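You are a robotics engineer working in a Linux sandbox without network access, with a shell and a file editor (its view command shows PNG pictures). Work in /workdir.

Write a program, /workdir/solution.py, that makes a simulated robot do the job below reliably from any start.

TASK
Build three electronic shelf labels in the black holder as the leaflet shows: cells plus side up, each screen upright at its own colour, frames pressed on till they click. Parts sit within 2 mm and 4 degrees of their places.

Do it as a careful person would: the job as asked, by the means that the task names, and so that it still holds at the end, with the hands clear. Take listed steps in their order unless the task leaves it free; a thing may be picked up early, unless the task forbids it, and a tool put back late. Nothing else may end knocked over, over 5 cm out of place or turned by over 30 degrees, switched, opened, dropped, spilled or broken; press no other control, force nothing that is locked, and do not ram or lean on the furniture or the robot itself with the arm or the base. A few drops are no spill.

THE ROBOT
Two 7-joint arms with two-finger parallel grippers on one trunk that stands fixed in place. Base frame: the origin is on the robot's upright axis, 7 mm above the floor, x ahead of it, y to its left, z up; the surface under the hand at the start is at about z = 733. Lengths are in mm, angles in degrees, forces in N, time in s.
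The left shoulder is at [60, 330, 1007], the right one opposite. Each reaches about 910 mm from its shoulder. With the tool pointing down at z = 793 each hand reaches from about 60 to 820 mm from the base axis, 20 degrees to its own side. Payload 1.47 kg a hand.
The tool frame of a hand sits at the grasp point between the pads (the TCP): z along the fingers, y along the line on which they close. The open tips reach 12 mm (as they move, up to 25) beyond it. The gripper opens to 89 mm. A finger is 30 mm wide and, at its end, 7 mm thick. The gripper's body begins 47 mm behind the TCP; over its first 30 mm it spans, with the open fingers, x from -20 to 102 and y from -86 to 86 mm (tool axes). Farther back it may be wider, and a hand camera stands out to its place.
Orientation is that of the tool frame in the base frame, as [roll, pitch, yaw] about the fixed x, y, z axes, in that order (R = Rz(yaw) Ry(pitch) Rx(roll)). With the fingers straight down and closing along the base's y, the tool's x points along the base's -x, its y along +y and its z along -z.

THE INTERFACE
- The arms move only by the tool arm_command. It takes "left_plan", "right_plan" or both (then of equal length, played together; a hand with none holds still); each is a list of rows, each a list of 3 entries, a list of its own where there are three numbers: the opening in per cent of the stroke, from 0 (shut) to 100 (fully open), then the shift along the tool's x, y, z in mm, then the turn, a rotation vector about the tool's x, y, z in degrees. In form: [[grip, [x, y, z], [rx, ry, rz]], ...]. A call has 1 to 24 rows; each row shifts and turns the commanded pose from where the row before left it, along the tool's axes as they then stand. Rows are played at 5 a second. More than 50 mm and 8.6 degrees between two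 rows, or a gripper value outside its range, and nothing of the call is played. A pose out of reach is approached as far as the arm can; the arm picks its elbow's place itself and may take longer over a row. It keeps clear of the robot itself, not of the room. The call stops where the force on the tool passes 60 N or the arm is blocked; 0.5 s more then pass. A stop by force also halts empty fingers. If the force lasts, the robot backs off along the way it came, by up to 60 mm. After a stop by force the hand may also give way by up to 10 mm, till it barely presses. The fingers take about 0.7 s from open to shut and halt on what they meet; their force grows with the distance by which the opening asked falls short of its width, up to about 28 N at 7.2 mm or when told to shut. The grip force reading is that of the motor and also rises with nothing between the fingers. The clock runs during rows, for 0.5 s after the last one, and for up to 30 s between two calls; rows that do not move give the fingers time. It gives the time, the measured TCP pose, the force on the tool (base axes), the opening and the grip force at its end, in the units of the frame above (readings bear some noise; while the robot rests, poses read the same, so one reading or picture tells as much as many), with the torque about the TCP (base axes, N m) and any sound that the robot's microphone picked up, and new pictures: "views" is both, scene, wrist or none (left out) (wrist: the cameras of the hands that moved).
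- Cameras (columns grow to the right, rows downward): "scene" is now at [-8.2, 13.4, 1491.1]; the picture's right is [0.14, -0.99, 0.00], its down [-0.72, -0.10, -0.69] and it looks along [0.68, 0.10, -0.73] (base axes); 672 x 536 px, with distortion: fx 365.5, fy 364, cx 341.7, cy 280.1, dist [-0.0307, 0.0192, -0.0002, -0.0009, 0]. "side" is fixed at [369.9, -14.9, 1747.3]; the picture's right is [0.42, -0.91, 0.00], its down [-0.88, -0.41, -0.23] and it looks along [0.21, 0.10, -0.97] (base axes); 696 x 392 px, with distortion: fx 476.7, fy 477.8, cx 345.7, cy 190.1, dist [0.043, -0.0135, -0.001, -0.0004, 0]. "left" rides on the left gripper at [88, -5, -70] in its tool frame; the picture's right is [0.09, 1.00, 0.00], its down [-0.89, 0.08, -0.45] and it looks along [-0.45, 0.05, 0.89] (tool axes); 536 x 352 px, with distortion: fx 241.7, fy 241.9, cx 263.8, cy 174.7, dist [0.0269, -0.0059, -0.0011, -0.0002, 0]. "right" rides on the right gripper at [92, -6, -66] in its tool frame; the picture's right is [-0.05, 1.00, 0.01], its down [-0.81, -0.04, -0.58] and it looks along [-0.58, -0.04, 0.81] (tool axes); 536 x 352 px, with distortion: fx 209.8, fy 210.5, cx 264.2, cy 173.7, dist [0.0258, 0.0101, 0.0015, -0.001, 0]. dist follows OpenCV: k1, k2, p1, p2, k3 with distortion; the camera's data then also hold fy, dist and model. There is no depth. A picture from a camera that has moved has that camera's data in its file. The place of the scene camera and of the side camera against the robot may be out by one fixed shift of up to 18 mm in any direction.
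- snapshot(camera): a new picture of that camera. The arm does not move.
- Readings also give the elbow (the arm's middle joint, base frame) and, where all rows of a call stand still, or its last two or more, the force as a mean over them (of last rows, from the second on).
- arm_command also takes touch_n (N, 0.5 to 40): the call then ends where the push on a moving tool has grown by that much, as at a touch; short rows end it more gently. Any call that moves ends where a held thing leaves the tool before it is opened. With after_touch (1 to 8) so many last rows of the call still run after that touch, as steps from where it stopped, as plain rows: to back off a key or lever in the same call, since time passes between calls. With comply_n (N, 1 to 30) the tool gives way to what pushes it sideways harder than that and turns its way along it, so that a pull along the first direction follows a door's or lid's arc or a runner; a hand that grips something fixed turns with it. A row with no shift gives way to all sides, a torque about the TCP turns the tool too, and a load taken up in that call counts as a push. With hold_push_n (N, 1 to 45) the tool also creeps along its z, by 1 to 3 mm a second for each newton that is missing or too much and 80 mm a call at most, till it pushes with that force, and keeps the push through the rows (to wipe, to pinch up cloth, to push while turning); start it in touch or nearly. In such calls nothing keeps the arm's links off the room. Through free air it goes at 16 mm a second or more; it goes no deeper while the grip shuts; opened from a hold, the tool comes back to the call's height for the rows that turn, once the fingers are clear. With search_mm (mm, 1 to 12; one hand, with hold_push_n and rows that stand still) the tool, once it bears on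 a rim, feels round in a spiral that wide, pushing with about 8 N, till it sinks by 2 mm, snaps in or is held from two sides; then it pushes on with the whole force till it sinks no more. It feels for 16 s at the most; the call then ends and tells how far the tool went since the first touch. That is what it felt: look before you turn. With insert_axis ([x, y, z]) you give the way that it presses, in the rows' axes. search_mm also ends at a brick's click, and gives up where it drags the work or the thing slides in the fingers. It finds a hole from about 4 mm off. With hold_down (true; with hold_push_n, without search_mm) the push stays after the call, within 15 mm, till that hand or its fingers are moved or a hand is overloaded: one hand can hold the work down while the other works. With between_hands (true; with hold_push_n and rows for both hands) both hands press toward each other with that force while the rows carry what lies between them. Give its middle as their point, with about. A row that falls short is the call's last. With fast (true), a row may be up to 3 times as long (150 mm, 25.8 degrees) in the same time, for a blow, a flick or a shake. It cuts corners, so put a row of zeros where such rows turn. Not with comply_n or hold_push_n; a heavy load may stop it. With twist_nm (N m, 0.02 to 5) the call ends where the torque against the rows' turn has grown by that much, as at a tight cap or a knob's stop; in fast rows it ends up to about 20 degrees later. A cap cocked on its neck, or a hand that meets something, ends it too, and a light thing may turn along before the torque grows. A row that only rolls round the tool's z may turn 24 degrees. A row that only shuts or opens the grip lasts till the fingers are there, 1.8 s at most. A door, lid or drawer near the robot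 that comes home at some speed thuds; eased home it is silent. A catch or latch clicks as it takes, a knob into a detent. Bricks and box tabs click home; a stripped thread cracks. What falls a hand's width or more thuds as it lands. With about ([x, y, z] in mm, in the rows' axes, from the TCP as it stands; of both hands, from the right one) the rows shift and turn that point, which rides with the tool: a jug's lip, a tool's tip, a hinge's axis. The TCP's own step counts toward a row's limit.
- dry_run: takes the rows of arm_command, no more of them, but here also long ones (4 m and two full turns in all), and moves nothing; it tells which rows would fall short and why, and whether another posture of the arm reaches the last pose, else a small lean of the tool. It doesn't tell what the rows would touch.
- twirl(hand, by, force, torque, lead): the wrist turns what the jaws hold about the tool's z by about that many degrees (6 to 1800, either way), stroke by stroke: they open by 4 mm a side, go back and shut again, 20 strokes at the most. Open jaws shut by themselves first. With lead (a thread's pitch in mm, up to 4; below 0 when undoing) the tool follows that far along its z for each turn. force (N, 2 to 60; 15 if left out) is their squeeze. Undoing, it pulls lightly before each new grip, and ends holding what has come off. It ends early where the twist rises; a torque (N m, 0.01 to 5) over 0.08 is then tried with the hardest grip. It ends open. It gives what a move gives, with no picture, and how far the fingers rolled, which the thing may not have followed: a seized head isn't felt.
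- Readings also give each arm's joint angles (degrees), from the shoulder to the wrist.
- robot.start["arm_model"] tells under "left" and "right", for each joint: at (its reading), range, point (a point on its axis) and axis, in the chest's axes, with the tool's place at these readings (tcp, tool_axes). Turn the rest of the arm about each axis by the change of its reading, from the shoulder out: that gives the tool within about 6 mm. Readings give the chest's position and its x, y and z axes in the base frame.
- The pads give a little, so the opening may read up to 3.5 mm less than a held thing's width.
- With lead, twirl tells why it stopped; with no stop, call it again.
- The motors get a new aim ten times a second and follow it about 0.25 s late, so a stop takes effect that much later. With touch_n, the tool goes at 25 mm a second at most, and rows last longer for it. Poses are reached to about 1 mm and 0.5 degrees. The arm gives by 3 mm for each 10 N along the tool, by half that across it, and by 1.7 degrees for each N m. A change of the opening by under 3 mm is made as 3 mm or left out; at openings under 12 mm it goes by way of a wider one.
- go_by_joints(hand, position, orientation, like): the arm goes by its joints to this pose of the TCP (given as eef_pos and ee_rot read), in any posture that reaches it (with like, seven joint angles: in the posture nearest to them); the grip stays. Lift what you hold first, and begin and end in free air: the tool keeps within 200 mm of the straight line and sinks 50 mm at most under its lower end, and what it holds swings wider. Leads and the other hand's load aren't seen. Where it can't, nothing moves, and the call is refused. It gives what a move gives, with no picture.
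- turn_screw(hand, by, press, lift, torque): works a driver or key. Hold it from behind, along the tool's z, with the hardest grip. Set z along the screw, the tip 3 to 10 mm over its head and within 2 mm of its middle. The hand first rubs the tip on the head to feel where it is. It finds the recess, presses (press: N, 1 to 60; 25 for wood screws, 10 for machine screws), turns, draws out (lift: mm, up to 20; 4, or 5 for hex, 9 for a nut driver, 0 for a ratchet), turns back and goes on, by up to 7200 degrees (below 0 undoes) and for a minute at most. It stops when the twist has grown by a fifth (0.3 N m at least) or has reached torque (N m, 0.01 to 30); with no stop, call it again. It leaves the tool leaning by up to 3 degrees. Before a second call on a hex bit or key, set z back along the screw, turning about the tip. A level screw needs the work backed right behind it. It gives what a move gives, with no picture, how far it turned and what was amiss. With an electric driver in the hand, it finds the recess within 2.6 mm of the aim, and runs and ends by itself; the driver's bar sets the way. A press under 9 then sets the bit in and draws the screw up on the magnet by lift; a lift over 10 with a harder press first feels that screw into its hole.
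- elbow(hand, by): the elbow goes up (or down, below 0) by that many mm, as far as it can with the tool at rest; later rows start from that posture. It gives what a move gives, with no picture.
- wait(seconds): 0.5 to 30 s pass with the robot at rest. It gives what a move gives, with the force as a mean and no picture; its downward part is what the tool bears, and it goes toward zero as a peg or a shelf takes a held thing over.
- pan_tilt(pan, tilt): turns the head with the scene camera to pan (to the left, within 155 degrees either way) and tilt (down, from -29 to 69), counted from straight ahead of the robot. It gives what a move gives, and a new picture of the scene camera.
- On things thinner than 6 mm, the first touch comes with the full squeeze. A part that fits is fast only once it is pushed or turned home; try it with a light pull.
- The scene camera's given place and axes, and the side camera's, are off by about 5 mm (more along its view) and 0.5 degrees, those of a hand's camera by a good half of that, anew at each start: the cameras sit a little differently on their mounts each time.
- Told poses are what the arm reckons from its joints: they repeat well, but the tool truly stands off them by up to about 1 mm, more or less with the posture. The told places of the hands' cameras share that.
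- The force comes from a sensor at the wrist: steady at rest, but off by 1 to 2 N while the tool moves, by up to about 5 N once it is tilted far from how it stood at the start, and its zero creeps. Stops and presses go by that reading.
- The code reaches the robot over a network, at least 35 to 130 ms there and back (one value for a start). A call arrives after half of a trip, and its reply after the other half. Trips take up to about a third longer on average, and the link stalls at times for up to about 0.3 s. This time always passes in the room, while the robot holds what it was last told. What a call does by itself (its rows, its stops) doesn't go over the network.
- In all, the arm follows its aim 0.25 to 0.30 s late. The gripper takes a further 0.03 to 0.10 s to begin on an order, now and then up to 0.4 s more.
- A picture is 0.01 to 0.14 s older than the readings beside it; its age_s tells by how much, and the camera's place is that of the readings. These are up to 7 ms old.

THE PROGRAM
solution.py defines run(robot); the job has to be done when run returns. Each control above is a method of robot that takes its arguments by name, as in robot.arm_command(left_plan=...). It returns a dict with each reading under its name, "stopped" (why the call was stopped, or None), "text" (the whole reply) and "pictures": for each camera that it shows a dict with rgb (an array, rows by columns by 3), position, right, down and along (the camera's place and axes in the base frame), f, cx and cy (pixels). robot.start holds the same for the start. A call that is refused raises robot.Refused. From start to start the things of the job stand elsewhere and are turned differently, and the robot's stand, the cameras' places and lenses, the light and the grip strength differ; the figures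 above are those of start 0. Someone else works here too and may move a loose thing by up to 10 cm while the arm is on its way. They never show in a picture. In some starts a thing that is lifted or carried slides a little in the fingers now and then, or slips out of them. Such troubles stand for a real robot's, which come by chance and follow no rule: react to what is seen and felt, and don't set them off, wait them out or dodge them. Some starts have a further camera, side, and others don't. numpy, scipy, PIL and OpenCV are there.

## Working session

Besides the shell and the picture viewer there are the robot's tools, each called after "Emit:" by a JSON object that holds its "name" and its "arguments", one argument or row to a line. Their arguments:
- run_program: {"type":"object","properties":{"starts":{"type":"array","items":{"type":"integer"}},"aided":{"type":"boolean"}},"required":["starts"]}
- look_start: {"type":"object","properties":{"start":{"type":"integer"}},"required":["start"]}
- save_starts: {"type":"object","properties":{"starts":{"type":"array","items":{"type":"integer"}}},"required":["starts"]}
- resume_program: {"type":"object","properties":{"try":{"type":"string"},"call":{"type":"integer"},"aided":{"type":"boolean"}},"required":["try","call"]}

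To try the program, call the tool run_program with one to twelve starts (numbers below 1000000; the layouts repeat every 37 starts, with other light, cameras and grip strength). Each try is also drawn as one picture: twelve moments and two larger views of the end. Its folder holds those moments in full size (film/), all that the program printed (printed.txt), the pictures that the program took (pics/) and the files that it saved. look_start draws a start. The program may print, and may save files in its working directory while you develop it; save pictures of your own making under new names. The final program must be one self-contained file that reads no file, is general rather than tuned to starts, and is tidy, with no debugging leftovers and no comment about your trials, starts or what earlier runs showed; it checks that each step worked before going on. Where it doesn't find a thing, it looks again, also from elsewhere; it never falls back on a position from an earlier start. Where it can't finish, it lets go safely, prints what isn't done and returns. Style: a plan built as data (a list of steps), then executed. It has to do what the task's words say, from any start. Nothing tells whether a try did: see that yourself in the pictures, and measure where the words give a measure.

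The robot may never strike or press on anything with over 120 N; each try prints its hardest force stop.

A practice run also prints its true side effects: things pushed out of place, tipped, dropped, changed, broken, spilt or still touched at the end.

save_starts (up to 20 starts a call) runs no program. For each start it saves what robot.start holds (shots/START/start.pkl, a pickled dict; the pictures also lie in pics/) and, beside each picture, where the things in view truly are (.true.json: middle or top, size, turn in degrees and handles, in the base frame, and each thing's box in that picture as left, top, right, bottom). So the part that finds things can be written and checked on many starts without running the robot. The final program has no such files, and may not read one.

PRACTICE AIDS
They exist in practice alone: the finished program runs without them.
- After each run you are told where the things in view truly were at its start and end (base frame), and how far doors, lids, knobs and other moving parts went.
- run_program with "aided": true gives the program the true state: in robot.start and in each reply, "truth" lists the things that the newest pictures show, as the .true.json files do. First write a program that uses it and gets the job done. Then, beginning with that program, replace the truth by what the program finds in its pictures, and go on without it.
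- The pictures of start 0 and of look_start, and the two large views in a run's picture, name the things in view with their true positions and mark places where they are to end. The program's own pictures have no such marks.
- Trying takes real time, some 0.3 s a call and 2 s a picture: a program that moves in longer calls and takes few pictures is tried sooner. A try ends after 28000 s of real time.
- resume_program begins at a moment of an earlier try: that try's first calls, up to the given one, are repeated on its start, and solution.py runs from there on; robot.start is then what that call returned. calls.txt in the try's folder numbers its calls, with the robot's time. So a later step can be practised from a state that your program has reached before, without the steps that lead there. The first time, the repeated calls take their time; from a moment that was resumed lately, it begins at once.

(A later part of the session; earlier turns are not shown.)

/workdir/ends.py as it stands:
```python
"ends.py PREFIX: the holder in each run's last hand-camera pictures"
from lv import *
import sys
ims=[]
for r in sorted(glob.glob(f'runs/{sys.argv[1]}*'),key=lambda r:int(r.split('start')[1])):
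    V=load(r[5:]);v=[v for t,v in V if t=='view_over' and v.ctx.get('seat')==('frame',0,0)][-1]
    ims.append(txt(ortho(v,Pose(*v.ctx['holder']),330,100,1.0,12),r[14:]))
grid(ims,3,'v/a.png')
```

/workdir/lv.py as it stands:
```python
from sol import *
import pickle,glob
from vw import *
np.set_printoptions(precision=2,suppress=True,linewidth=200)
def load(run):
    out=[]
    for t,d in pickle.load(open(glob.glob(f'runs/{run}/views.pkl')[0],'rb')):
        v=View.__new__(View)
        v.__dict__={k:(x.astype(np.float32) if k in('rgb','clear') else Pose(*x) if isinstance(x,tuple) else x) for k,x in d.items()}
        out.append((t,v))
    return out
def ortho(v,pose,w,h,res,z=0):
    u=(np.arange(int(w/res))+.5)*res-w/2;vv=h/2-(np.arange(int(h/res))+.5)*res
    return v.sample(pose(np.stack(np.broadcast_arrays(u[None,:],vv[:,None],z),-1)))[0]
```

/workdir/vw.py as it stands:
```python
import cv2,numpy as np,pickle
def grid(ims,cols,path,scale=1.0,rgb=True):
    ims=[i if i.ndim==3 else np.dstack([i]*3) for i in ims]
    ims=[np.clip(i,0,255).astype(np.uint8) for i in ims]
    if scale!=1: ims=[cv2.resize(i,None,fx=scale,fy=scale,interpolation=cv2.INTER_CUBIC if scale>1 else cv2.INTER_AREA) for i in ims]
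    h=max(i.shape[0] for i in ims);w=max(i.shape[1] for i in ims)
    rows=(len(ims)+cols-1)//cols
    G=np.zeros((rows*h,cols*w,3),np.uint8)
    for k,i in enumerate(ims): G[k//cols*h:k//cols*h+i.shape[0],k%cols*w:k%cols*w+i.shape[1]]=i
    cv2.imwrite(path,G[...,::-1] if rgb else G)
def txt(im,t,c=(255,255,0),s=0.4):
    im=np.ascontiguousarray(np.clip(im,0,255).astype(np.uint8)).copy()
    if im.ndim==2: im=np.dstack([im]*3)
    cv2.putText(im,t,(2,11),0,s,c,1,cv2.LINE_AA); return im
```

Emit:
{"name": "run_program", "arguments": {
  "starts": [371,372,374,375,376,377,378,379,380,384,386,390]
}}

```text
start 371: the program ran to its end; ended at 987 s after 705 calls; force stops 0; side effects: none; picture: runs/048_start371/film.png
truly, at the start (base frame, mm): label back shell middle [467.0, 227.0, 737.0], turned -125.0 degrees; coin cell middle [570.0, 214.0, 748.0], turned -87.0 degrees; coin cell middle [556.0, -257.0, 748.0], turned 66.0 degrees; white price screen middle [506.0, 105.0, 748.0], turned -101.0 degrees; label back shell middle [430.0, 122.0, 737.0], turned -97.0 degrees; coin cell middle [628.0, 220.0, 748.0], turned 99.0 degrees; coin cell middle [611.0, -261.0, 748.0], turned -84.0 degrees; yellow price screen middle [505.0, -81.0, 748.0], turned 84.0 degrees; label back shell middle [408.0, -18.0, 737.0], turned -128.0 degrees; coin cell middle [673.0, 224.0, 748.0], turned 68.0 degrees; coin cell middle [664.0, -266.0, 748.0], turned -86.0 degrees; red price screen middle [499.0, 14.0, 748.0], turned 112.0 degrees; label front frame middle [396.0, -135.0, 735.0], turned 84.0 degrees; label front frame middle [368.0, -242.0, 735.0], turned -114.0 degrees; label front frame middle [466.0, -279.0, 735.0], turned -150.0 degrees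; sign post middle [604.0, -346.0, 812.0], turned -107.0 degrees
truly, at the end (base frame, mm): label back shell middle [655.0, 101.0, 746.0], turned -95.0 degrees; coin cell middle [654.0, 85.0, 746.0], turned -115.0 degrees; coin cell middle [638.0, -86.0, 746.0], turned 93.0 degrees; white price screen middle [655.0, 101.0, 751.0], turned -96.0 degrees; label back shell middle [636.0, -101.0, 746.0], turned -95.0 degrees; coin cell middle [656.0, 116.0, 746.0], turned 76.0 degrees; coin cell middle [644.0, -16.0, 746.0], turned -50.0 degrees; yellow price screen middle [646.0, -1.0, 751.0], turned -95.0 degrees; label back shell middle [646.0, -1.0, 746.0], turned -95.0 degrees; coin cell middle [647.0, 15.0, 746.0], turned 39.0 degrees; coin cell middle [635.0, -117.0, 746.0], turned -60.0 degrees; red price screen middle [637.0, -102.0, 751.0], turned -95.0 degrees; label front frame middle [655.0, 101.0, 753.0], turned 85.0 degrees; label front frame middle [636.0, -101.0, 753.0], turned -95.0 degrees; label front frame middle [646.0, -1.0, 753.0], turned -95.0 degrees; green header board middle [368.0, -419.0, 772.0], turned -107.0 degrees
All three labels are built and their frames have clicked.

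start 372: the program ran to its end; ended at 799 s after 582 calls; force stops 0; side effects: none; picture: runs/048_start372/film.png
truly, at the start (base frame, mm): label back shell middle [540.0, 317.0, 747.0], turned -79.0 degrees; coin cell middle [712.0, 330.0, 758.0], turned 62.0 degrees; coin cell middle [686.0, -124.0, 758.0], turned -70.0 degrees; white price screen middle [643.0, 196.0, 759.0], turned -115.0 degrees; label back shell middle [560.0, 209.0, 747.0], turned -75.0 degrees; coin cell middle [772.0, 324.0, 758.0], turned -101.0 degrees; coin cell middle [738.0, -130.0, 758.0], turned -107.0 degrees; yellow price screen middle [643.0, 3.0, 759.0], turned -68.0 degrees; label back shell middle [500.0, -22.0, 747.0], turned -78.0 degrees; coin cell middle [825.0, 319.0, 758.0], turned 97.0 degrees; coin cell middle [788.0, -130.0, 758.0], turned -79.0 degrees; red price screen middle [646.0, 100.0, 759.0], turned -84.0 degrees; label front frame middle [519.0, -162.0, 745.0], turned 124.0 degrees; label front frame middle [525.0, 79.0, 745.0], turned 77.0 degrees; label front frame middle [592.0, -148.0, 745.0], turned -71.0 degrees; thumb nut middle [610.0, -246.0, 747.0], turned -106.0 degrees
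truly, at the end (base frame, mm): label back shell middle [749.0, 13.0, 755.0], turned -87.0 degrees; coin cell middle [743.0, 123.0, 755.0], turned 37.0 degrees; coin cell middle [737.0, 220.0, 755.0], turned -42.0 degrees; white price screen middle [738.0, 205.0, 760.0], turned -87.0 degrees; label back shell middle [744.0, 109.0, 755.0], turned -87.0 degrees; coin cell middle [745.0, 95.0, 755.0], turned -122.0 degrees; coin cell middle [749.0, -2.0, 755.0], turned -79.0 degrees; yellow price screen middle [744.0, 109.0, 760.0], turned -87.0 degrees; label back shell middle [738.0, 205.0, 755.0], turned -87.0 degrees; coin cell middle [739.0, 191.0, 755.0], turned 78.0 degrees; coin cell middle [748.0, 27.0, 755.0], turned -57.0 degrees; red price screen middle [748.0, 13.0, 760.0], turned -87.0 degrees; label front frame middle [744.0, 109.0, 762.0], turned 93.0 degrees; label front frame middle [738.0, 205.0, 762.0], turned 93.0 degrees; label front frame middle [749.0, 13.0, 762.0], turned -87.0 degrees; green header board middle [530.0, -355.0, 780.0], turned -80.0 degrees
All three labels are built and their frames have clicked.

start 374: the program ran to its end; ended at 825 s after 590 calls; force stops 0; side effects: none; picture: runs/048_start374/film.png
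truly, at the start (base frame, mm): label back shell middle [472.0, 246.0, 750.0], turned -76.0 degrees; coin cell middle [592.0, 230.0, 762.0], turned 129.0 degrees; coin cell middle [726.0, -208.0, 762.0], turned 135.0 degrees; white price screen middle [656.0, 153.0, 763.0], turned -74.0 degrees; label back shell middle [522.0, 144.0, 750.0], turned -95.0 degrees; coin cell middle [634.0, 274.0, 762.0], turned -29.0 degrees; coin cell middle [765.0, -161.0, 762.0], turned 143.0 degrees; yellow price screen middle [662.0, 61.0, 763.0], turned -94.0 degrees; label back shell middle [532.0, 36.0, 750.0], turned -77.0 degrees; coin cell middle [676.0, 312.0, 762.0], turned 139.0 degrees; coin cell middle [801.0, -121.0, 762.0], turned 122.0 degrees; red price screen middle [665.0, -29.0, 763.0], turned -83.0 degrees; label front frame middle [567.0, -53.0, 748.0], turned 9.0 degrees; label front frame middle [571.0, -163.0, 748.0], turned 91.0 degrees; label front frame middle [659.0, -235.0, 748.0], turned 108.0 degrees; green header board middle [650.0, -426.0, 782.0], turned -86.0 degrees
truly, at the end (base frame, mm): label back shell middle [791.0, -9.0, 759.0], turned -75.0 degrees; coin cell middle [763.0, 100.0, 759.0], turned 103.0 degrees; coin cell middle [788.0, 5.0, 759.0], turned 168.0 degrees; white price screen middle [741.0, 182.0, 764.0], turned -76.0 degrees; label back shell middle [767.0, 86.0, 759.0], turned -75.0 degrees; coin cell middle [745.0, 168.0, 759.0], turned -55.0 degrees; coin cell middle [795.0, -24.0, 759.0], turned 167.0 degrees; yellow price screen middle [767.0, 85.0, 764.0], turned -76.0 degrees; label back shell middle [741.0, 182.0, 759.0], turned -76.0 degrees; coin cell middle [737.0, 197.0, 759.0], turned 114.0 degrees;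 coin cell middle [771.0, 71.0, 759.0], turned 150.0 degrees; red price screen middle [791.0, -9.0, 764.0], turned -75.0 degrees; label front frame middle [741.0, 182.0, 766.0], turned 105.0 degrees; label front frame middle [767.0, 86.0, 766.0], turned 104.0 degrees; label front frame middle [791.0, -9.0, 766.0], turned 105.0 degrees; folded blue t-shirt middle [579.0, 487.0, 775.0], turned -74.0 degrees
All three labels are built and their frames have clicked.

start 375: the program ran to its end; ended at 801 s after 581 calls; force stops 0; side effects: none; picture: runs/048_start375/film.png
truly, at the start (base frame, mm): label back shell middle [460.0, 198.0, 740.0], turned -91.0 degrees; coin cell middle [603.0, 245.0, 751.0], turned -100.0 degrees; coin cell middle [545.0, -228.0, 751.0], turned -74.0 degrees; white price screen middle [590.0, 115.0, 753.0], turned -75.0 degrees; label back shell middle [482.0, -300.0, 740.0], turned -177.0 degrees; coin cell middle [650.0, 247.0, 751.0], turned 85.0 degrees; coin cell middle [599.0, -214.0, 751.0], turned -52.0 degrees; yellow price screen middle [620.0, -77.0, 753.0], turned -74.0 degrees; label back shell middle [495.0, -120.0, 740.0], turned 66.0 degrees; coin cell middle [706.0, 245.0, 751.0], turned -90.0 degrees; coin cell middle [648.0, -205.0, 751.0], turned -66.0 degrees; red price screen middle [598.0, 22.0, 753.0], turned -64.0 degrees; label front frame middle [513.0, -27.0, 738.0], turned 125.0 degrees; label front frame middle [474.0, -221.0, 738.0], turned -85.0 degrees; label front frame middle [494.0, 93.0, 738.0], turned 68.0 degrees; cell board middle [653.0, 245.0, 742.0], turned -89.0 degrees
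truly, at the end (base frame, mm): label back shell middle [711.0, -97.0, 748.0], turned -89.0 degrees; coin cell middle [709.0, 13.0, 749.0], turned -134.0 degrees; coin cell middle [706.0, 107.0, 749.0], turned -43.0 degrees; white price screen middle [707.0, 92.0, 754.0], turned -89.0 degrees; label back shell middle [707.0, 92.0, 748.0], turned -89.0 degrees; coin cell middle [709.0, -16.0, 749.0], turned 57.0 degrees; coin cell middle [711.0, -83.0, 749.0], turned -23.0 degrees; yellow price screen middle [709.0, -1.0, 754.0], turned -89.0 degrees; label back shell middle [709.0, -2.0, 748.0], turned 91.0 degrees; coin cell middle [707.0, 78.0, 749.0], turned -116.0 degrees; coin cell middle [712.0, -112.0, 749.0], turned -44.0 degrees; red price screen middle [711.0, -97.0, 754.0], turned -88.0 degrees; label front frame middle [709.0, -2.0, 756.0], turned 91.0 degrees; label front frame middle [711.0, -97.0, 756.0], turned -89.0 degrees; label front frame middle [707.0, 92.0, 756.0], turned 91.0 degrees; green header board middle [491.0, -491.0, 775.0], turned -100.0 degrees
All three labels are built and their frames have clicked.

start 376: the program ran to its end; ended at 955 s after 667 calls; force stops 0; side effects: none; picture: runs/048_start376/film.png
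truly, at the start (base frame, mm): label back shell middle [609.0, 78.0, 748.0], turned -85.0 degrees; coin cell middle [694.0, 58.0, 760.0], turned 112.0 degrees; coin cell middle [638.0, -363.0, 760.0], turned -91.0 degrees; white price screen middle [613.0, -246.0, 759.0], turned 60.0 degrees; label back shell middle [547.0, 5.0, 748.0], turned -97.0 degrees; coin cell middle [760.0, 63.0, 760.0], turned -87.0 degrees; coin cell middle [702.0, -365.0, 760.0], turned 87.0 degrees; yellow price screen middle [673.0, -42.0, 759.0], turned 72.0 degrees; label back shell middle [551.0, -98.0, 748.0], turned -86.0 degrees; coin cell middle [818.0, 56.0, 760.0], turned -100.0 degrees; coin cell middle [762.0, -369.0, 760.0], turned -96.0 degrees; red price screen middle [640.0, -142.0, 759.0], turned -101.0 degrees; label front frame middle [510.0, -236.0, 747.0], turned 137.0 degrees; label front frame middle [430.0, -330.0, 747.0], turned -3.0 degrees; label front frame middle [519.0, -389.0, 747.0], turned 95.0 degrees; green header board middle [409.0, -494.0, 780.0], turned -123.0 degrees
truly, at the end (base frame, mm): label back shell middle [730.0, -161.0, 757.0], turned -105.0 degrees; coin cell middle [726.0, -175.0, 757.0], turned 85.0 degrees; coin cell middle [709.0, -240.0, 757.0], turned -61.0 degrees; white price screen middle [754.0, -67.0, 762.0], turned -105.0 degrees; label back shell middle [705.0, -254.0, 757.0], turned -105.0 degrees; coin cell middle [758.0, -54.0, 757.0], turned -114.0 degrees; coin cell middle [702.0, -268.0, 757.0], turned 105.0 degrees; yellow price screen middle [730.0, -161.0, 762.0], turned -105.0 degrees; label back shell middle [754.0, -68.0, 757.0], turned -105.0 degrees; coin cell middle [751.0, -82.0, 757.0], turned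 -113.0 degrees; coin cell middle [733.0, -147.0, 757.0], turned -77.0 degrees; red price screen middle [706.0, -254.0, 762.0], turned -105.0 degrees; label front frame middle [754.0, -68.0, 764.0], turned 75.0 degrees; label front frame middle [705.0, -254.0, 764.0], turned -105.0 degrees; label front frame middle [730.0, -161.0, 764.0], turned 75.0 degrees; green header board middle [409.0, -494.0, 780.0], turned -123.0 degrees
All three labels are built and their frames have clicked.

start 377: the program ran to its end; ended at 919 s after 666 calls; force stops 0; side effects: none; picture: runs/048_start377/film.png
truly, at the start (base frame, mm): label back shell middle [428.0, 263.0, 753.0], turned -90.0 degrees; coin cell middle [561.0, 284.0, 765.0], turned -79.0 degrees; coin cell middle [716.0, -205.0, 765.0], turned -67.0 degrees; white price screen middle [527.0, 186.0, 766.0], turned -77.0 degrees; label back shell middle [448.0, 172.0, 753.0], turned -56.0 degrees; coin cell middle [613.0, 306.0, 765.0], turned 123.0 degrees; coin cell middle [771.0, -183.0, 765.0], turned 101.0 degrees; yellow price screen middle [593.0, 8.0, 766.0], turned -85.0 degrees; label back shell middle [478.0, 57.0, 753.0], turned -64.0 degrees; coin cell middle [666.0, 327.0, 765.0], turned -79.0 degrees; coin cell middle [826.0, -160.0, 765.0], turned -75.0 degrees; red price screen middle [566.0, 97.0, 766.0], turned -80.0 degrees; label front frame middle [573.0, -96.0, 752.0], turned 63.0 degrees; label front frame middle [517.0, -234.0, 752.0], turned 161.0 degrees; label front frame middle [611.0, -208.0, 752.0], turned -114.0 degrees; blue top rail middle [654.0, -512.0, 755.0], turned -87.0 degrees
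truly, at the end (base frame, mm): label back shell middle [726.0, -13.0, 761.0], turned -81.0 degrees; coin cell middle [711.0, 87.0, 761.0], turned -109.0 degrees; coin cell middle [727.0, -26.0, 761.0], turned -36.0 degrees; white price screen middle [700.0, 161.0, 766.0], turned -82.0 degrees; label back shell middle [700.0, 161.0, 761.0], turned -82.0 degrees; coin cell middle [702.0, 148.0, 761.0], turned 90.0 degrees; coin cell middle [724.0, 0.0, 761.0], turned 126.0 degrees; yellow price screen middle [712.0, 74.0, 766.0], turned -82.0 degrees; label back shell middle [713.0, 74.0, 761.0], turned -82.0 degrees; coin cell middle [698.0, 174.0, 761.0], turned -108.0 degrees; coin cell middle [714.0, 61.0, 761.0], turned -54.0 degrees; red price screen middle [725.0, -13.0, 766.0], turned -81.0 degrees; label front frame middle [713.0, 74.0, 768.0], turned 99.0 degrees; label front frame middle [700.0, 161.0, 768.0], turned -82.0 degrees; label front frame middle [726.0, -13.0, 768.0], turned -82.0 degrees; green header board middle [541.0, -388.0, 790.0], turned -77.0 degrees
All three labels are built and their frames have clicked.

start 378: the program ran to its end; ended at 861 s after 643 calls; force stops 0; side effects: none; picture: runs/048_start378/film.png
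truly, at the start (base frame, mm): label back shell middle [462.0, 105.0, 743.0], turned -101.0 degrees; coin cell middle [576.0, 77.0, 755.0], turned 72.0 degrees; coin cell middle [579.0, -360.0, 755.0], turned 67.0 degrees; white price screen middle [589.0, -22.0, 755.0], turned -91.0 degrees; label back shell middle [502.0, -42.0, 743.0], turned -82.0 degrees; coin cell middle [634.0, 53.0, 755.0], turned 44.0 degrees; coin cell middle [642.0, -373.0, 755.0], turned 96.0 degrees; yellow price screen middle [555.0, -225.0, 755.0], turned 71.0 degrees; label back shell middle [462.0, -150.0, 743.0], turned -72.0 degrees; coin cell middle [690.0, 27.0, 755.0], turned -123.0 degrees; coin cell middle [698.0, -389.0, 755.0], turned 74.0 degrees; red price screen middle [567.0, -131.0, 755.0], turned -91.0 degrees; label front frame middle [393.0, -254.0, 741.0], turned 44.0 degrees; label front frame middle [380.0, -367.0, 741.0], turned -15.0 degrees; label front frame middle [464.0, -389.0, 741.0], turned 69.0 degrees; sign post middle [537.0, -514.0, 820.0], turned -60.0 degrees
truly, at the end (base frame, mm): label back shell middle [639.0, -260.0, 750.0], turned -99.0 degrees; coin cell middle [655.0, -157.0, 751.0], turned 37.0 degrees; coin cell middle [637.0, -273.0, 751.0], turned 90.0 degrees; white price screen middle [667.0, -81.0, 756.0], turned -99.0 degrees; label back shell middle [667.0, -81.0, 750.0], turned -99.0 degrees; coin cell middle [670.0, -68.0, 751.0], turned 18.0 degrees; coin cell middle [650.0, -184.0, 751.0], turned 117.0 degrees; yellow price screen middle [653.0, -171.0, 756.0], turned -99.0 degrees; label back shell middle [653.0, -171.0, 750.0], turned -99.0 degrees; coin cell middle [665.0, -94.0, 751.0], turned -142.0 degrees;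 coin cell middle [641.0, -246.0, 751.0], turned 91.0 degrees; red price screen middle [639.0, -259.0, 756.0], turned -99.0 degrees; label front frame middle [667.0, -81.0, 757.0], turned 81.0 degrees; label front frame middle [639.0, -260.0, 757.0], turned -99.0 degrees; label front frame middle [653.0, -171.0, 757.0], turned 81.0 degrees; sign post middle [537.0, -514.0, 820.0], turned -60.0 degrees
All three labels are built and their frames have clicked.

start 379: the program ran to its end; ended at 864 s after 652 calls; force stops 0; side effects: none; picture: runs/048_start379/film.png
truly, at the start (base frame, mm): label back shell middle [559.0, 21.0, 755.0], turned -111.0 degrees; coin cell middle [705.0, -89.0, 767.0], turned -127.0 degrees; coin cell middle [468.0, -468.0, 767.0], turned 83.0 degrees; white price screen middle [603.0, -103.0, 767.0], turned -129.0 degrees; label back shell middle [487.0, -57.0, 755.0], turned -100.0 degrees; coin cell middle [761.0, -109.0, 767.0], turned 78.0 degrees; coin cell middle [522.0, -475.0, 767.0], turned 66.0 degrees; yellow price screen middle [516.0, -278.0, 767.0], turned -129.0 degrees; label back shell middle [416.0, -246.0, 755.0], turned -79.0 degrees; coin cell middle [815.0, -131.0, 767.0], turned -112.0 degrees; coin cell middle [584.0, -479.0, 767.0], turned -103.0 degrees; red price screen middle [565.0, -186.0, 767.0], turned -108.0 degrees; label front frame middle [334.0, -326.0, 754.0], turned 67.0 degrees; label front frame middle [274.0, -405.0, 754.0], turned 156.0 degrees; label front frame middle [439.0, -359.0, 754.0], turned -139.0 degrees; sign post middle [444.0, -581.0, 834.0], turned -79.0 degrees
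truly, at the end (base frame, mm): label back shell middle [633.0, -293.0, 763.0], turned -122.0 degrees; coin cell middle [690.0, -203.0, 764.0], turned -149.0 degrees; coin cell middle [592.0, -361.0, 764.0], turned 109.0 degrees; white price screen middle [683.0, -215.0, 769.0], turned -122.0 degrees; label back shell middle [682.0, -215.0, 763.0], turned -122.0 degrees; coin cell middle [641.0, -282.0, 764.0], turned 51.0 degrees; coin cell middle [675.0, -227.0, 764.0], turned 87.0 degrees; yellow price screen middle [633.0, -293.0, 769.0], turned -122.0 degrees; label back shell middle [584.0, -373.0, 763.0], turned -122.0 degrees; coin cell middle [577.0, -385.0, 764.0], turned -133.0 degrees; coin cell middle [626.0, -305.0, 764.0], turned -84.0 degrees; red price screen middle [584.0, -373.0, 769.0], turned -122.0 degrees; label front frame middle [633.0, -293.0, 770.0], turned 58.0 degrees; label front frame middle [584.0, -373.0, 770.0], turned -122.0 degrees; label front frame middle [682.0, -215.0, 770.0], turned -121.0 degrees; sign post middle [444.0, -581.0, 834.0], turned -79.0 degrees
fit a frame in label 3: stopped in row 9 (right hand): the held thing left the tool; the commanded pose is now
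All three labels are built and their frames have clicked.

start 380: the program ran to its end; ended at 896 s after 642 calls; force stops 0; side effects: none; picture: runs/048_start380/film.png
truly, at the start (base frame, mm): label back shell middle [528.0, -16.0, 756.0], turned -111.0 degrees; coin cell middle [702.0, -32.0, 768.0], turned -115.0 degrees; coin cell middle [571.0, -489.0, 768.0], turned 80.0 degrees; white price screen middle [658.0, -116.0, 766.0], turned -108.0 degrees; label back shell middle [526.0, -129.0, 756.0], turned -134.0 degrees; coin cell middle [763.0, -44.0, 768.0], turned 74.0 degrees; coin cell middle [631.0, -507.0, 768.0], turned -126.0 degrees; yellow price screen middle [628.0, -209.0, 766.0], turned -103.0 degrees; label back shell middle [471.0, -332.0, 756.0], turned 126.0 degrees; coin cell middle [824.0, -56.0, 768.0], turned 93.0 degrees; coin cell middle [690.0, -525.0, 768.0], turned 66.0 degrees; red price screen middle [581.0, -309.0, 766.0], turned -94.0 degrees; label front frame middle [485.0, -217.0, 754.0], turned 86.0 degrees; label front frame middle [427.0, -478.0, 754.0], turned 66.0 degrees; label front frame middle [513.0, -459.0, 754.0], turned -106.0 degrees; sign post middle [598.0, -595.0, 832.0], turned -103.0 degrees
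truly, at the end (base frame, mm): label back shell middle [723.0, -258.0, 763.0], turned -103.0 degrees; coin cell middle [720.0, -271.0, 763.0], turned -144.0 degrees; coin cell middle [726.0, -245.0, 763.0], turned 104.0 degrees; white price screen middle [744.0, -172.0, 768.0], turned -103.0 degrees; label back shell middle [702.0, -345.0, 763.0], turned -103.0 degrees; coin cell middle [706.0, -332.0, 763.0], turned 50.0 degrees; coin cell middle [741.0, -185.0, 763.0], turned -94.0 degrees; yellow price screen middle [723.0, -258.0, 768.0], turned -104.0 degrees; label back shell middle [744.0, -172.0, 763.0], turned 77.0 degrees; coin cell middle [699.0, -358.0, 763.0], turned 66.0 degrees; coin cell middle [747.0, -159.0, 763.0], turned 92.0 degrees; red price screen middle [702.0, -345.0, 768.0], turned -103.0 degrees; label front frame middle [723.0, -258.0, 770.0], turned 77.0 degrees; label front frame middle [702.0, -345.0, 770.0], turned 77.0 degrees; label front frame middle [744.0, -172.0, 770.0], turned -104.0 degrees; green header board middle [386.0, -624.0, 788.0], turned -114.0 degrees
fit a frame in label 3: the part does not go down into its seat
All three labels are built and their frames have clicked.

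start 384: the program ran to its end; ended at 869 s after 628 calls; force stops 0; side effects: none; picture: runs/048_start384/film.png
truly, at the start (base frame, mm): label back shell middle [497.0, -144.0, 747.0], turned -140.0 degrees; coin cell middle [576.0, -213.0, 758.0], turned -113.0 degrees; coin cell middle [354.0, -593.0, 758.0], turned 62.0 degrees; white price screen middle [469.0, -399.0, 758.0], turned 63.0 degrees; label back shell middle [450.0, -263.0, 747.0], turned -101.0 degrees; coin cell middle [639.0, -226.0, 758.0], turned 67.0 degrees; coin cell middle [404.0, -631.0, 758.0], turned 30.0 degrees; yellow price screen middle [501.0, -307.0, 758.0], turned -108.0 degrees; label back shell middle [361.0, -325.0, 747.0], turned -103.0 degrees; coin cell middle [696.0, -236.0, 758.0], turned 112.0 degrees; coin cell middle [448.0, -665.0, 758.0], turned 85.0 degrees; red price screen middle [427.0, -495.0, 758.0], turned -113.0 degrees; label front frame middle [339.0, -407.0, 745.0], turned -25.0 degrees; label front frame middle [270.0, -468.0, 745.0], turned -68.0 degrees; label front frame middle [238.0, -571.0, 745.0], turned -61.0 degrees; cell board middle [401.0, -627.0, 748.0], turned -124.0 degrees
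truly, at the end (base frame, mm): label back shell middle [609.0, -365.0, 755.0], turned -123.0 degrees; coin cell middle [490.0, -550.0, 756.0], turned -150.0 degrees; coin cell middle [617.0, -352.0, 756.0], turned 90.0 degrees; white price screen middle [498.0, -537.0, 761.0], turned -123.0 degrees; label back shell middle [498.0, -537.0, 755.0], turned -123.0 degrees; coin cell middle [507.0, -524.0, 756.0], turned 40.0 degrees; coin cell middle [561.0, -438.0, 756.0], turned 48.0 degrees; yellow price screen middle [553.0, -451.0, 761.0], turned -123.0 degrees; label back shell middle [553.0, -451.0, 755.0], turned -123.0 degrees; coin cell middle [600.0, -378.0, 756.0], turned 84.0 degrees; coin cell middle [545.0, -465.0, 756.0], turned 108.0 degrees; red price screen middle [609.0, -366.0, 761.0], turned -122.0 degrees; label front frame middle [609.0, -365.0, 763.0], turned 58.0 degrees; label front frame middle [553.0, -451.0, 763.0], turned 57.0 degrees; label front frame middle [498.0, -537.0, 763.0], turned -123.0 degrees; screen board middle [467.0, -401.0, 748.0], turned -112.0 degrees
All three labels are built and their frames have clicked.

start 386: the program ran to its end; ended at 831 s after 606 calls; force stops 0; side effects: none; picture: runs/048_start386/film.png
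truly, at the start (base frame, mm): label back shell middle [422.0, 112.0, 751.0], turned -110.0 degrees; coin cell middle [578.0, 80.0, 761.0], turned 99.0 degrees; coin cell middle [507.0, -322.0, 761.0], turned -101.0 degrees; white price screen middle [490.0, -41.0, 763.0], turned -114.0 degrees; label back shell middle [509.0, 89.0, 751.0], turned -96.0 degrees; coin cell middle [639.0, 83.0, 761.0], turned -103.0 degrees; coin cell middle [563.0, -344.0, 761.0], turned 66.0 degrees; yellow price screen middle [486.0, -143.0, 763.0], turned -113.0 degrees; label back shell middle [388.0, -53.0, 751.0], turned -104.0 degrees; coin cell middle [699.0, 89.0, 761.0], turned 94.0 degrees; coin cell middle [622.0, -368.0, 761.0], turned 48.0 degrees; red price screen middle [483.0, -234.0, 763.0], turned 95.0 degrees; label front frame middle [376.0, -181.0, 749.0], turned -168.0 degrees; label front frame middle [330.0, -370.0, 749.0], turned -109.0 degrees; label front frame middle [395.0, -310.0, 749.0], turned -16.0 degrees; screen board middle [487.0, -138.0, 752.0], turned -90.0 degrees
truly, at the end (base frame, mm): label back shell middle [648.0, -41.0, 759.0], turned -101.0 degrees; coin cell middle [646.0, -55.0, 759.0], turned 71.0 degrees; coin cell middle [632.0, -122.0, 759.0], turned -75.0 degrees; white price screen middle [648.0, -40.0, 765.0], turned -101.0 degrees; label back shell middle [630.0, -137.0, 759.0], turned -101.0 degrees; coin cell middle [613.0, -218.0, 759.0], turned -128.0 degrees; coin cell middle [627.0, -151.0, 759.0], turned 89.0 degrees; yellow price screen middle [630.0, -137.0, 765.0], turned -101.0 degrees; label back shell middle [610.0, -232.0, 759.0], turned -101.0 degrees; coin cell middle [651.0, -26.0, 759.0], turned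 69.0 degrees; coin cell middle [607.0, -246.0, 759.0], turned 70.0 degrees; red price screen middle [611.0, -232.0, 765.0], turned -101.0 degrees; label front frame middle [648.0, -41.0, 767.0], turned -102.0 degrees; label front frame middle [630.0, -137.0, 767.0], turned -101.0 degrees; label front frame middle [610.0, -232.0, 767.0], turned -101.0 degrees; sign post middle [535.0, -419.0, 828.0], turned -115.0 degrees
fit a cell in label 1: stopped in row 1 (left hand): the held thing left the tool; the commanded pose is now t
All three labels are built and their frames have clicked.

start 390: the program ran to its end; ended at 877 s after 637 calls; force stops 0; side effects: none; picture: runs/048_start390/film.png
truly, at the start (base frame, mm): label back shell middle [497.0, 71.0, 742.0], turned -95.0 degrees; coin cell middle [648.0, 62.0, 754.0], turned 78.0 degrees; coin cell middle [572.0, -400.0, 754.0], turned -115.0 degrees; white price screen middle [538.0, -222.0, 754.0], turned -108.0 degrees; label back shell middle [473.0, -47.0, 742.0], turned -107.0 degrees; coin cell middle [696.0, 33.0, 754.0], turned 97.0 degrees; coin cell middle [632.0, -406.0, 754.0], turned 94.0 degrees; yellow price screen middle [558.0, -115.0, 754.0], turned -101.0 degrees; label back shell middle [409.0, -158.0, 742.0], turned -84.0 degrees; coin cell middle [749.0, 3.0, 754.0], turned 66.0 degrees; coin cell middle [692.0, -414.0, 754.0], turned -83.0 degrees; red price screen middle [575.0, -13.0, 754.0], turned -100.0 degrees; label front frame middle [409.0, -275.0, 740.0], turned -75.0 degrees; label front frame middle [353.0, -406.0, 740.0], turned -111.0 degrees; label front frame middle [430.0, -404.0, 740.0], turned -106.0 degrees; sign post middle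 [548.0, -490.0, 821.0], turned -105.0 degrees
truly, at the end (base frame, mm): label back shell middle [646.0, -172.0, 750.0], turned -100.0 degrees; coin cell middle [634.0, -249.0, 750.0], turned 53.0 degrees; coin cell middle [659.0, -97.0, 750.0], turned -90.0 degrees; white price screen middle [661.0, -84.0, 755.0], turned -99.0 degrees; label back shell middle [631.0, -262.0, 750.0], turned -100.0 degrees; coin cell middle [648.0, -159.0, 750.0], turned 73.0 degrees; coin cell middle [644.0, -186.0, 750.0], turned 118.0 degrees; yellow price screen middle [647.0, -172.0, 755.0], turned -100.0 degrees; label back shell middle [662.0, -83.0, 750.0], turned -100.0 degrees; coin cell middle [629.0, -276.0, 750.0], turned 48.0 degrees; coin cell middle [664.0, -70.0, 750.0], turned -61.0 degrees; red price screen middle [632.0, -262.0, 755.0], turned -100.0 degrees; label front frame middle [662.0, -83.0, 757.0], turned -100.0 degrees; label front frame middle [646.0, -172.0, 757.0], turned -100.0 degrees; label front frame middle [631.0, -262.0, 757.0], turned -100.0 degrees; sign post middle [548.0, -490.0, 821.0], turned -105.0 degrees
All three labels are built and their frames have clicked.
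```

```bash
cd /workdir && cp -r src old/src_048 && python st.py 048 | cut -c1-190 | sed 's/cells.*| top/top/' && python ends.py 048; L=runs/048_start380/log.txt; n=$(grep -n "does not go down" $L | cut -d: -f1); sed -n "$((n-18)),$((n+4))p" $L | cut -c1-130
```

```text
048_start371 scale ['107.51'] top 0.1 0.8 0.9 3.1 3.2 3.3 | snaps 3 surveys 4 legs 15
048_start372 scale ['101.64'] top  | snaps 3 surveys 4 legs 15
     frame1 650.80  in hand 0.53 [-0.47 1.1 -3.49] [ 3.82 0.09 -0.01]
048_start374 scale ['103.92'] top  | snaps 3 surveys 4 legs 15
048_start375 scale ['100.13'] top  | snaps 3 surveys 4 legs 15
     cell1 255.00  in hand 0.96 [ 0.1 0.18 -3.22] [0. 0. 0.]
048_start376 scale ['101.34'] top 0.4 0.6 0.6 0.7 1.1 1.3 | snaps 3 surveys 4 legs 16
048_start377 scale ['92.79'] top 1.2 1.2 1.1 1.2 0.8 0.8 | snaps 3 surveys 4 legs 15
     shell1 119.60  in hand 0.81 [-0.06 0.46 -0.74] [-7.95 -0.06 -0.02]
048_start378 scale ['95.57'] top 1.1 1.2 1.2 1.1 | snaps 3 surveys 4 legs 15
048_start379 scale ['98.08'] top  | snaps 3 surveys 4 legs 20
     shell2 166.00  confirm 0.03 [ 3.73 1.26 -3.12] h -3.16 0.00
     cell1 258.70  in hand 0.97 [ 0.16 0.11 -3.15] [0. 0. 0.]
     frame1 654.40  in hand 0.53 [ 0.06 -0.33 -0.72] [-0.18 0.03 0.24]
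     frame3 772.30  ! stopped in row 9 (right hand): the held thing left the tool; the commanded pose is now the measured on
     frame3 772.30 >> fit a frame in label 3: stopped in row 9 (right hand): the held thing left the tool; the commanded pos
     frame3 772.30  LOST at [ 458.52 -364.61 791.53] [(390.0, -377.0, 757.0, '', 0.88)]
048_start380 scale ['93.51'] top 1.0 1.1 | snaps 3 surveys 4 legs 16
     frame3 702.70  in hand 0.68 [ 0.28 -0.32 1.23] [10.55 0.06 -0.08]
     frame3 702.70 >> fit a frame in label 3: the part does not go down into its seat
048_start384 scale ['107.51'] top  | snaps 3 surveys 4 legs 18
     shell2 186.20  confirm 0.09 [-1.07 -0.8 0.79] h 1.72 0.00
     shell2 186.20  in hand 0.86 [ 0.11 0.22 -3.3 ] [-4.83 -0.01 -0.13]
048_start386 scale ['102.55'] top  | snaps 3 surveys 4 legs 17
     shell3 200.50  confirm 0.04 [-1.38 0.06 3.11] h 3.90 0.00
     cell1 247.70  ! stopped in row 1 (left hand): the held thing left the tool; the commanded pose is now the measured one
     cell1 247.70 >> fit a cell in label 1: stopped in row 1 (left hand): the held thing left the tool; the commanded pose 
     cell1 247.70  LOST at [651.14 -28.08 787.11] [(639.0, 83.0, 766.0, '', 0.97), (509.0, -320.0, 765.0, '', 0.97), (564.0
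048_start390 scale ['95.90'] top 0.2 0.1 2.2 2.5 2.2 | snaps 3 surveys 4 legs 15
     frame3 734.90  in hand 0.78 [ 0.31 0.33 -3.73] [-17.43 0.01 -0.07]
  [view 83] approach 706.80
  confirm 0.94 [-0.5   1.08 -0.81] h -0.62 0.00
  [view 84] approach 710.90
  near 0.73 [-0.    0.33  0.13]
  grip 0.10 [-1.2  0.7  1. ] depth 5.07
  [view 85] place 721.50
  in hand 0.60 [-0.61 -0.12  0.85] [-1.1  -0.14 -0.3 ]
  SEATED screen 0.86 [ 0.89 -0.32 -0.09] [ 0.    0.   -0.09]
  holder 0.85 [ 0.04 -0.2   0.43] shell 0.44 [ 0.34  0.02 -0.14] -0.10
  [view 86] hover 724.80
  in hand 0.68 [ 0.28 -0.32  1.23] [10.55  0.06 -0.08]
  [view 87] hover 727.00
  in hand 0.87 [-0.16  0.23  0.26] [ 0.96 -0.03 -0.02]
  down [0.47 0.42 8.2 ] [-0.9  1.7  2. ]
  down [-0.06  0.09  6.2 ] [-1.5  1.   1.9]
  down [-0.2   0.05  6.4 ] [-1.3  0.8  2. ]
  down [0.64 0.25 6.5 ] [-1.4  0.7  1.6]
  down [ 0.31 -0.11  6.1 ] [-0.9  0.7  2.1]
>> fit a frame in label 3: the part does not go down into its seat
    off [-0.7   0.03 -1.64] [ 0.3  -0.17  0.01] [-12.4, -2.9, -12.2, 161.1, -12.8, 1.5, 11.8]
  down [-0.    0.23  5.03] [-1.4  1.7  2.4]
    off [ 0.9 -1.6  0.2] [ 0.3 -0.  -0.2] [2.4, -19.6, -19.0, 120.7, -6.2, 78.1, -14.1]
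fit a frame in label 3 761.70
```

View /workdir/v/a.png

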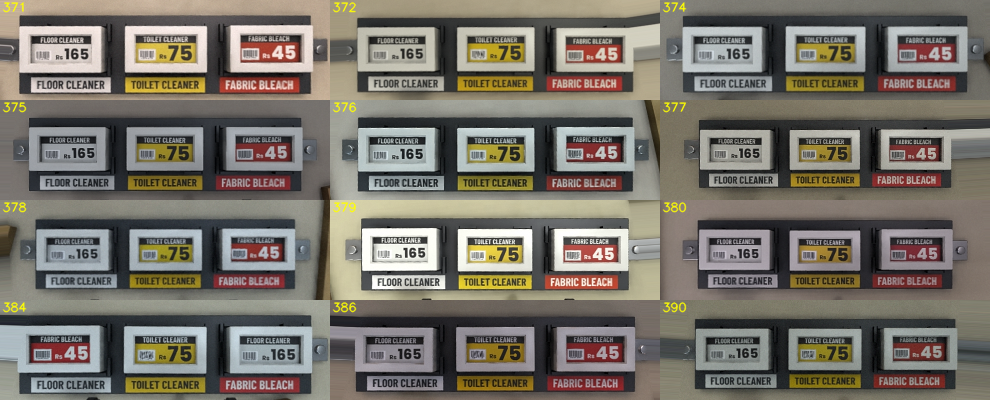

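```bash
cd /workdir && head -14 runs/048_start384/log.txt | grep -v "off " | cut -c1-220; grep -h "^holder" runs/04[478]*/log.txt runs/03[378]*/log.txt | sed 's/.*{/{/' | sort | uniq -c; cat > t56.py <<'E'
from lv import *
grid([txt(v.rgb,t) for t,v in load('048_start384') if t=='find_holder'][-2:],2,'v/a.png')
E
python t56.py; L=runs/048_start371/log.txt; grep -n "top \|SEATED frame\|down \|bear\|press [0-9]*.*snap\|snap" $L | tail -34 | cut -c1-110
```

```text
move the hands aside 0.00
find the holder 13.60
  [view 0] find_holder 17.20
  [view 1] find_holder 21.00
  [view 2] find_holder 27.70
  [view 3] find_holder 31.20
holder [ 555.3  -446.77  751.05] -122.73 1.07 [0.6590316593279767, 0.6510934971521745] {-1: 'red', 0: 'yellow', 1: 'white'}
measure the left hand against the holder 35.10
measure the right hand against the holder 35.10
  [view 4] calibrate 39.30
  [view 5] calibrate 42.00
  [view 6] calibrate 45.10
  [view 7] calibrate 48.00
  [view 8] calibrate 52.30
      1 {-1: 'red', 0: 'yellow', 1: 'white'}
     55 {-1: 'white', 0: 'yellow', 1: 'red'}
84:  down [ 0.42 -0.18  0.49] [-1.   0.   0.7]
211:  down [ 0.06 -0.35  2.84] [-0.6  0.3  1. ]
230:  down [0.21 0.18 2.92] [-0.1  0.5 -0.4]
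255:  down [ 0.66 -0.52  2.4 ] [-0.9  0.3  1. ]
274:  down [ 0.21 -0.53  0.83] [-0.8  0.4  0.8]
275:      bear 9 [-0.2  0.1 -0.5] [-0.5  0.7 11.6] 79.20
276:      bear 16 [-0.6  0.1 -1.4] [-0.1  0.8 17.5] 79.20
277:      bear 22 [-0.9  0.4 -3.8] [ 1.6  0.1 19.6] 79.20
280:  SEATED frame 0.90 [0.48 0.48 0.97] [0.   0.   0.16]
296:  down [ 0.78 -0.14  0.7 ] [-0.9  0.2  0.7]
297:      bear 9 [ 0.1  0.  -0.2] [-0.9  0.3 11.2] 79.20
298:      bear 16 [ 0.  -0.1 -1.5] [-1.   0.6 16.7] 79.20
299:      bear 22 [-1.5  0.7 -7.2] [ 0.6  0.2 15.3] 79.50
302:  SEATED frame 0.98 [0.14 0.66 1.38] [ 0.    0.   -0.19]
318:  down [ 0.52 -0.14  0.96] [-0.9 -0.1  0.3]
319:      bear 9 [-0.4  0.  -0.5] [ 0.2 -0.4  9.8] 79.20
320:      bear 16 [-0.7  0.  -1.8] [ 1.2 -1.3 15.9] 79.50
321:      bear 22 [-2.2  0.4 -8.9] [ 0.9 -0.7 16.4] 79.20
324:  SEATED frame 0.99 [-0.47  0.74  1.21] [0.   0.   0.07]
326:  top left 61.17 62.00
327:  top gap 0.10
328:    ! snap None 872.00
332:  SEATED frame 0.84 [ 0.74  0.14 -0.22] [0.   0.   0.16]
334:  top right 61.17 62.00
335:  top gap 0.82
337:  top gap 0.92
338:    ! snap None 913.40
343:  SEATED frame 0.92 [0.48 0.32 0.44] [ 0.    0.   -0.04]
346:  top right 61.17 62.00
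347:  top gap 3.12
349:  top gap 3.22
351:  top gap 3.32
352:    ! snap None 969.80
356:  SEATED frame 0.98 [-0.59  0.16  0.02] [ 0.    0.   -0.02]
```

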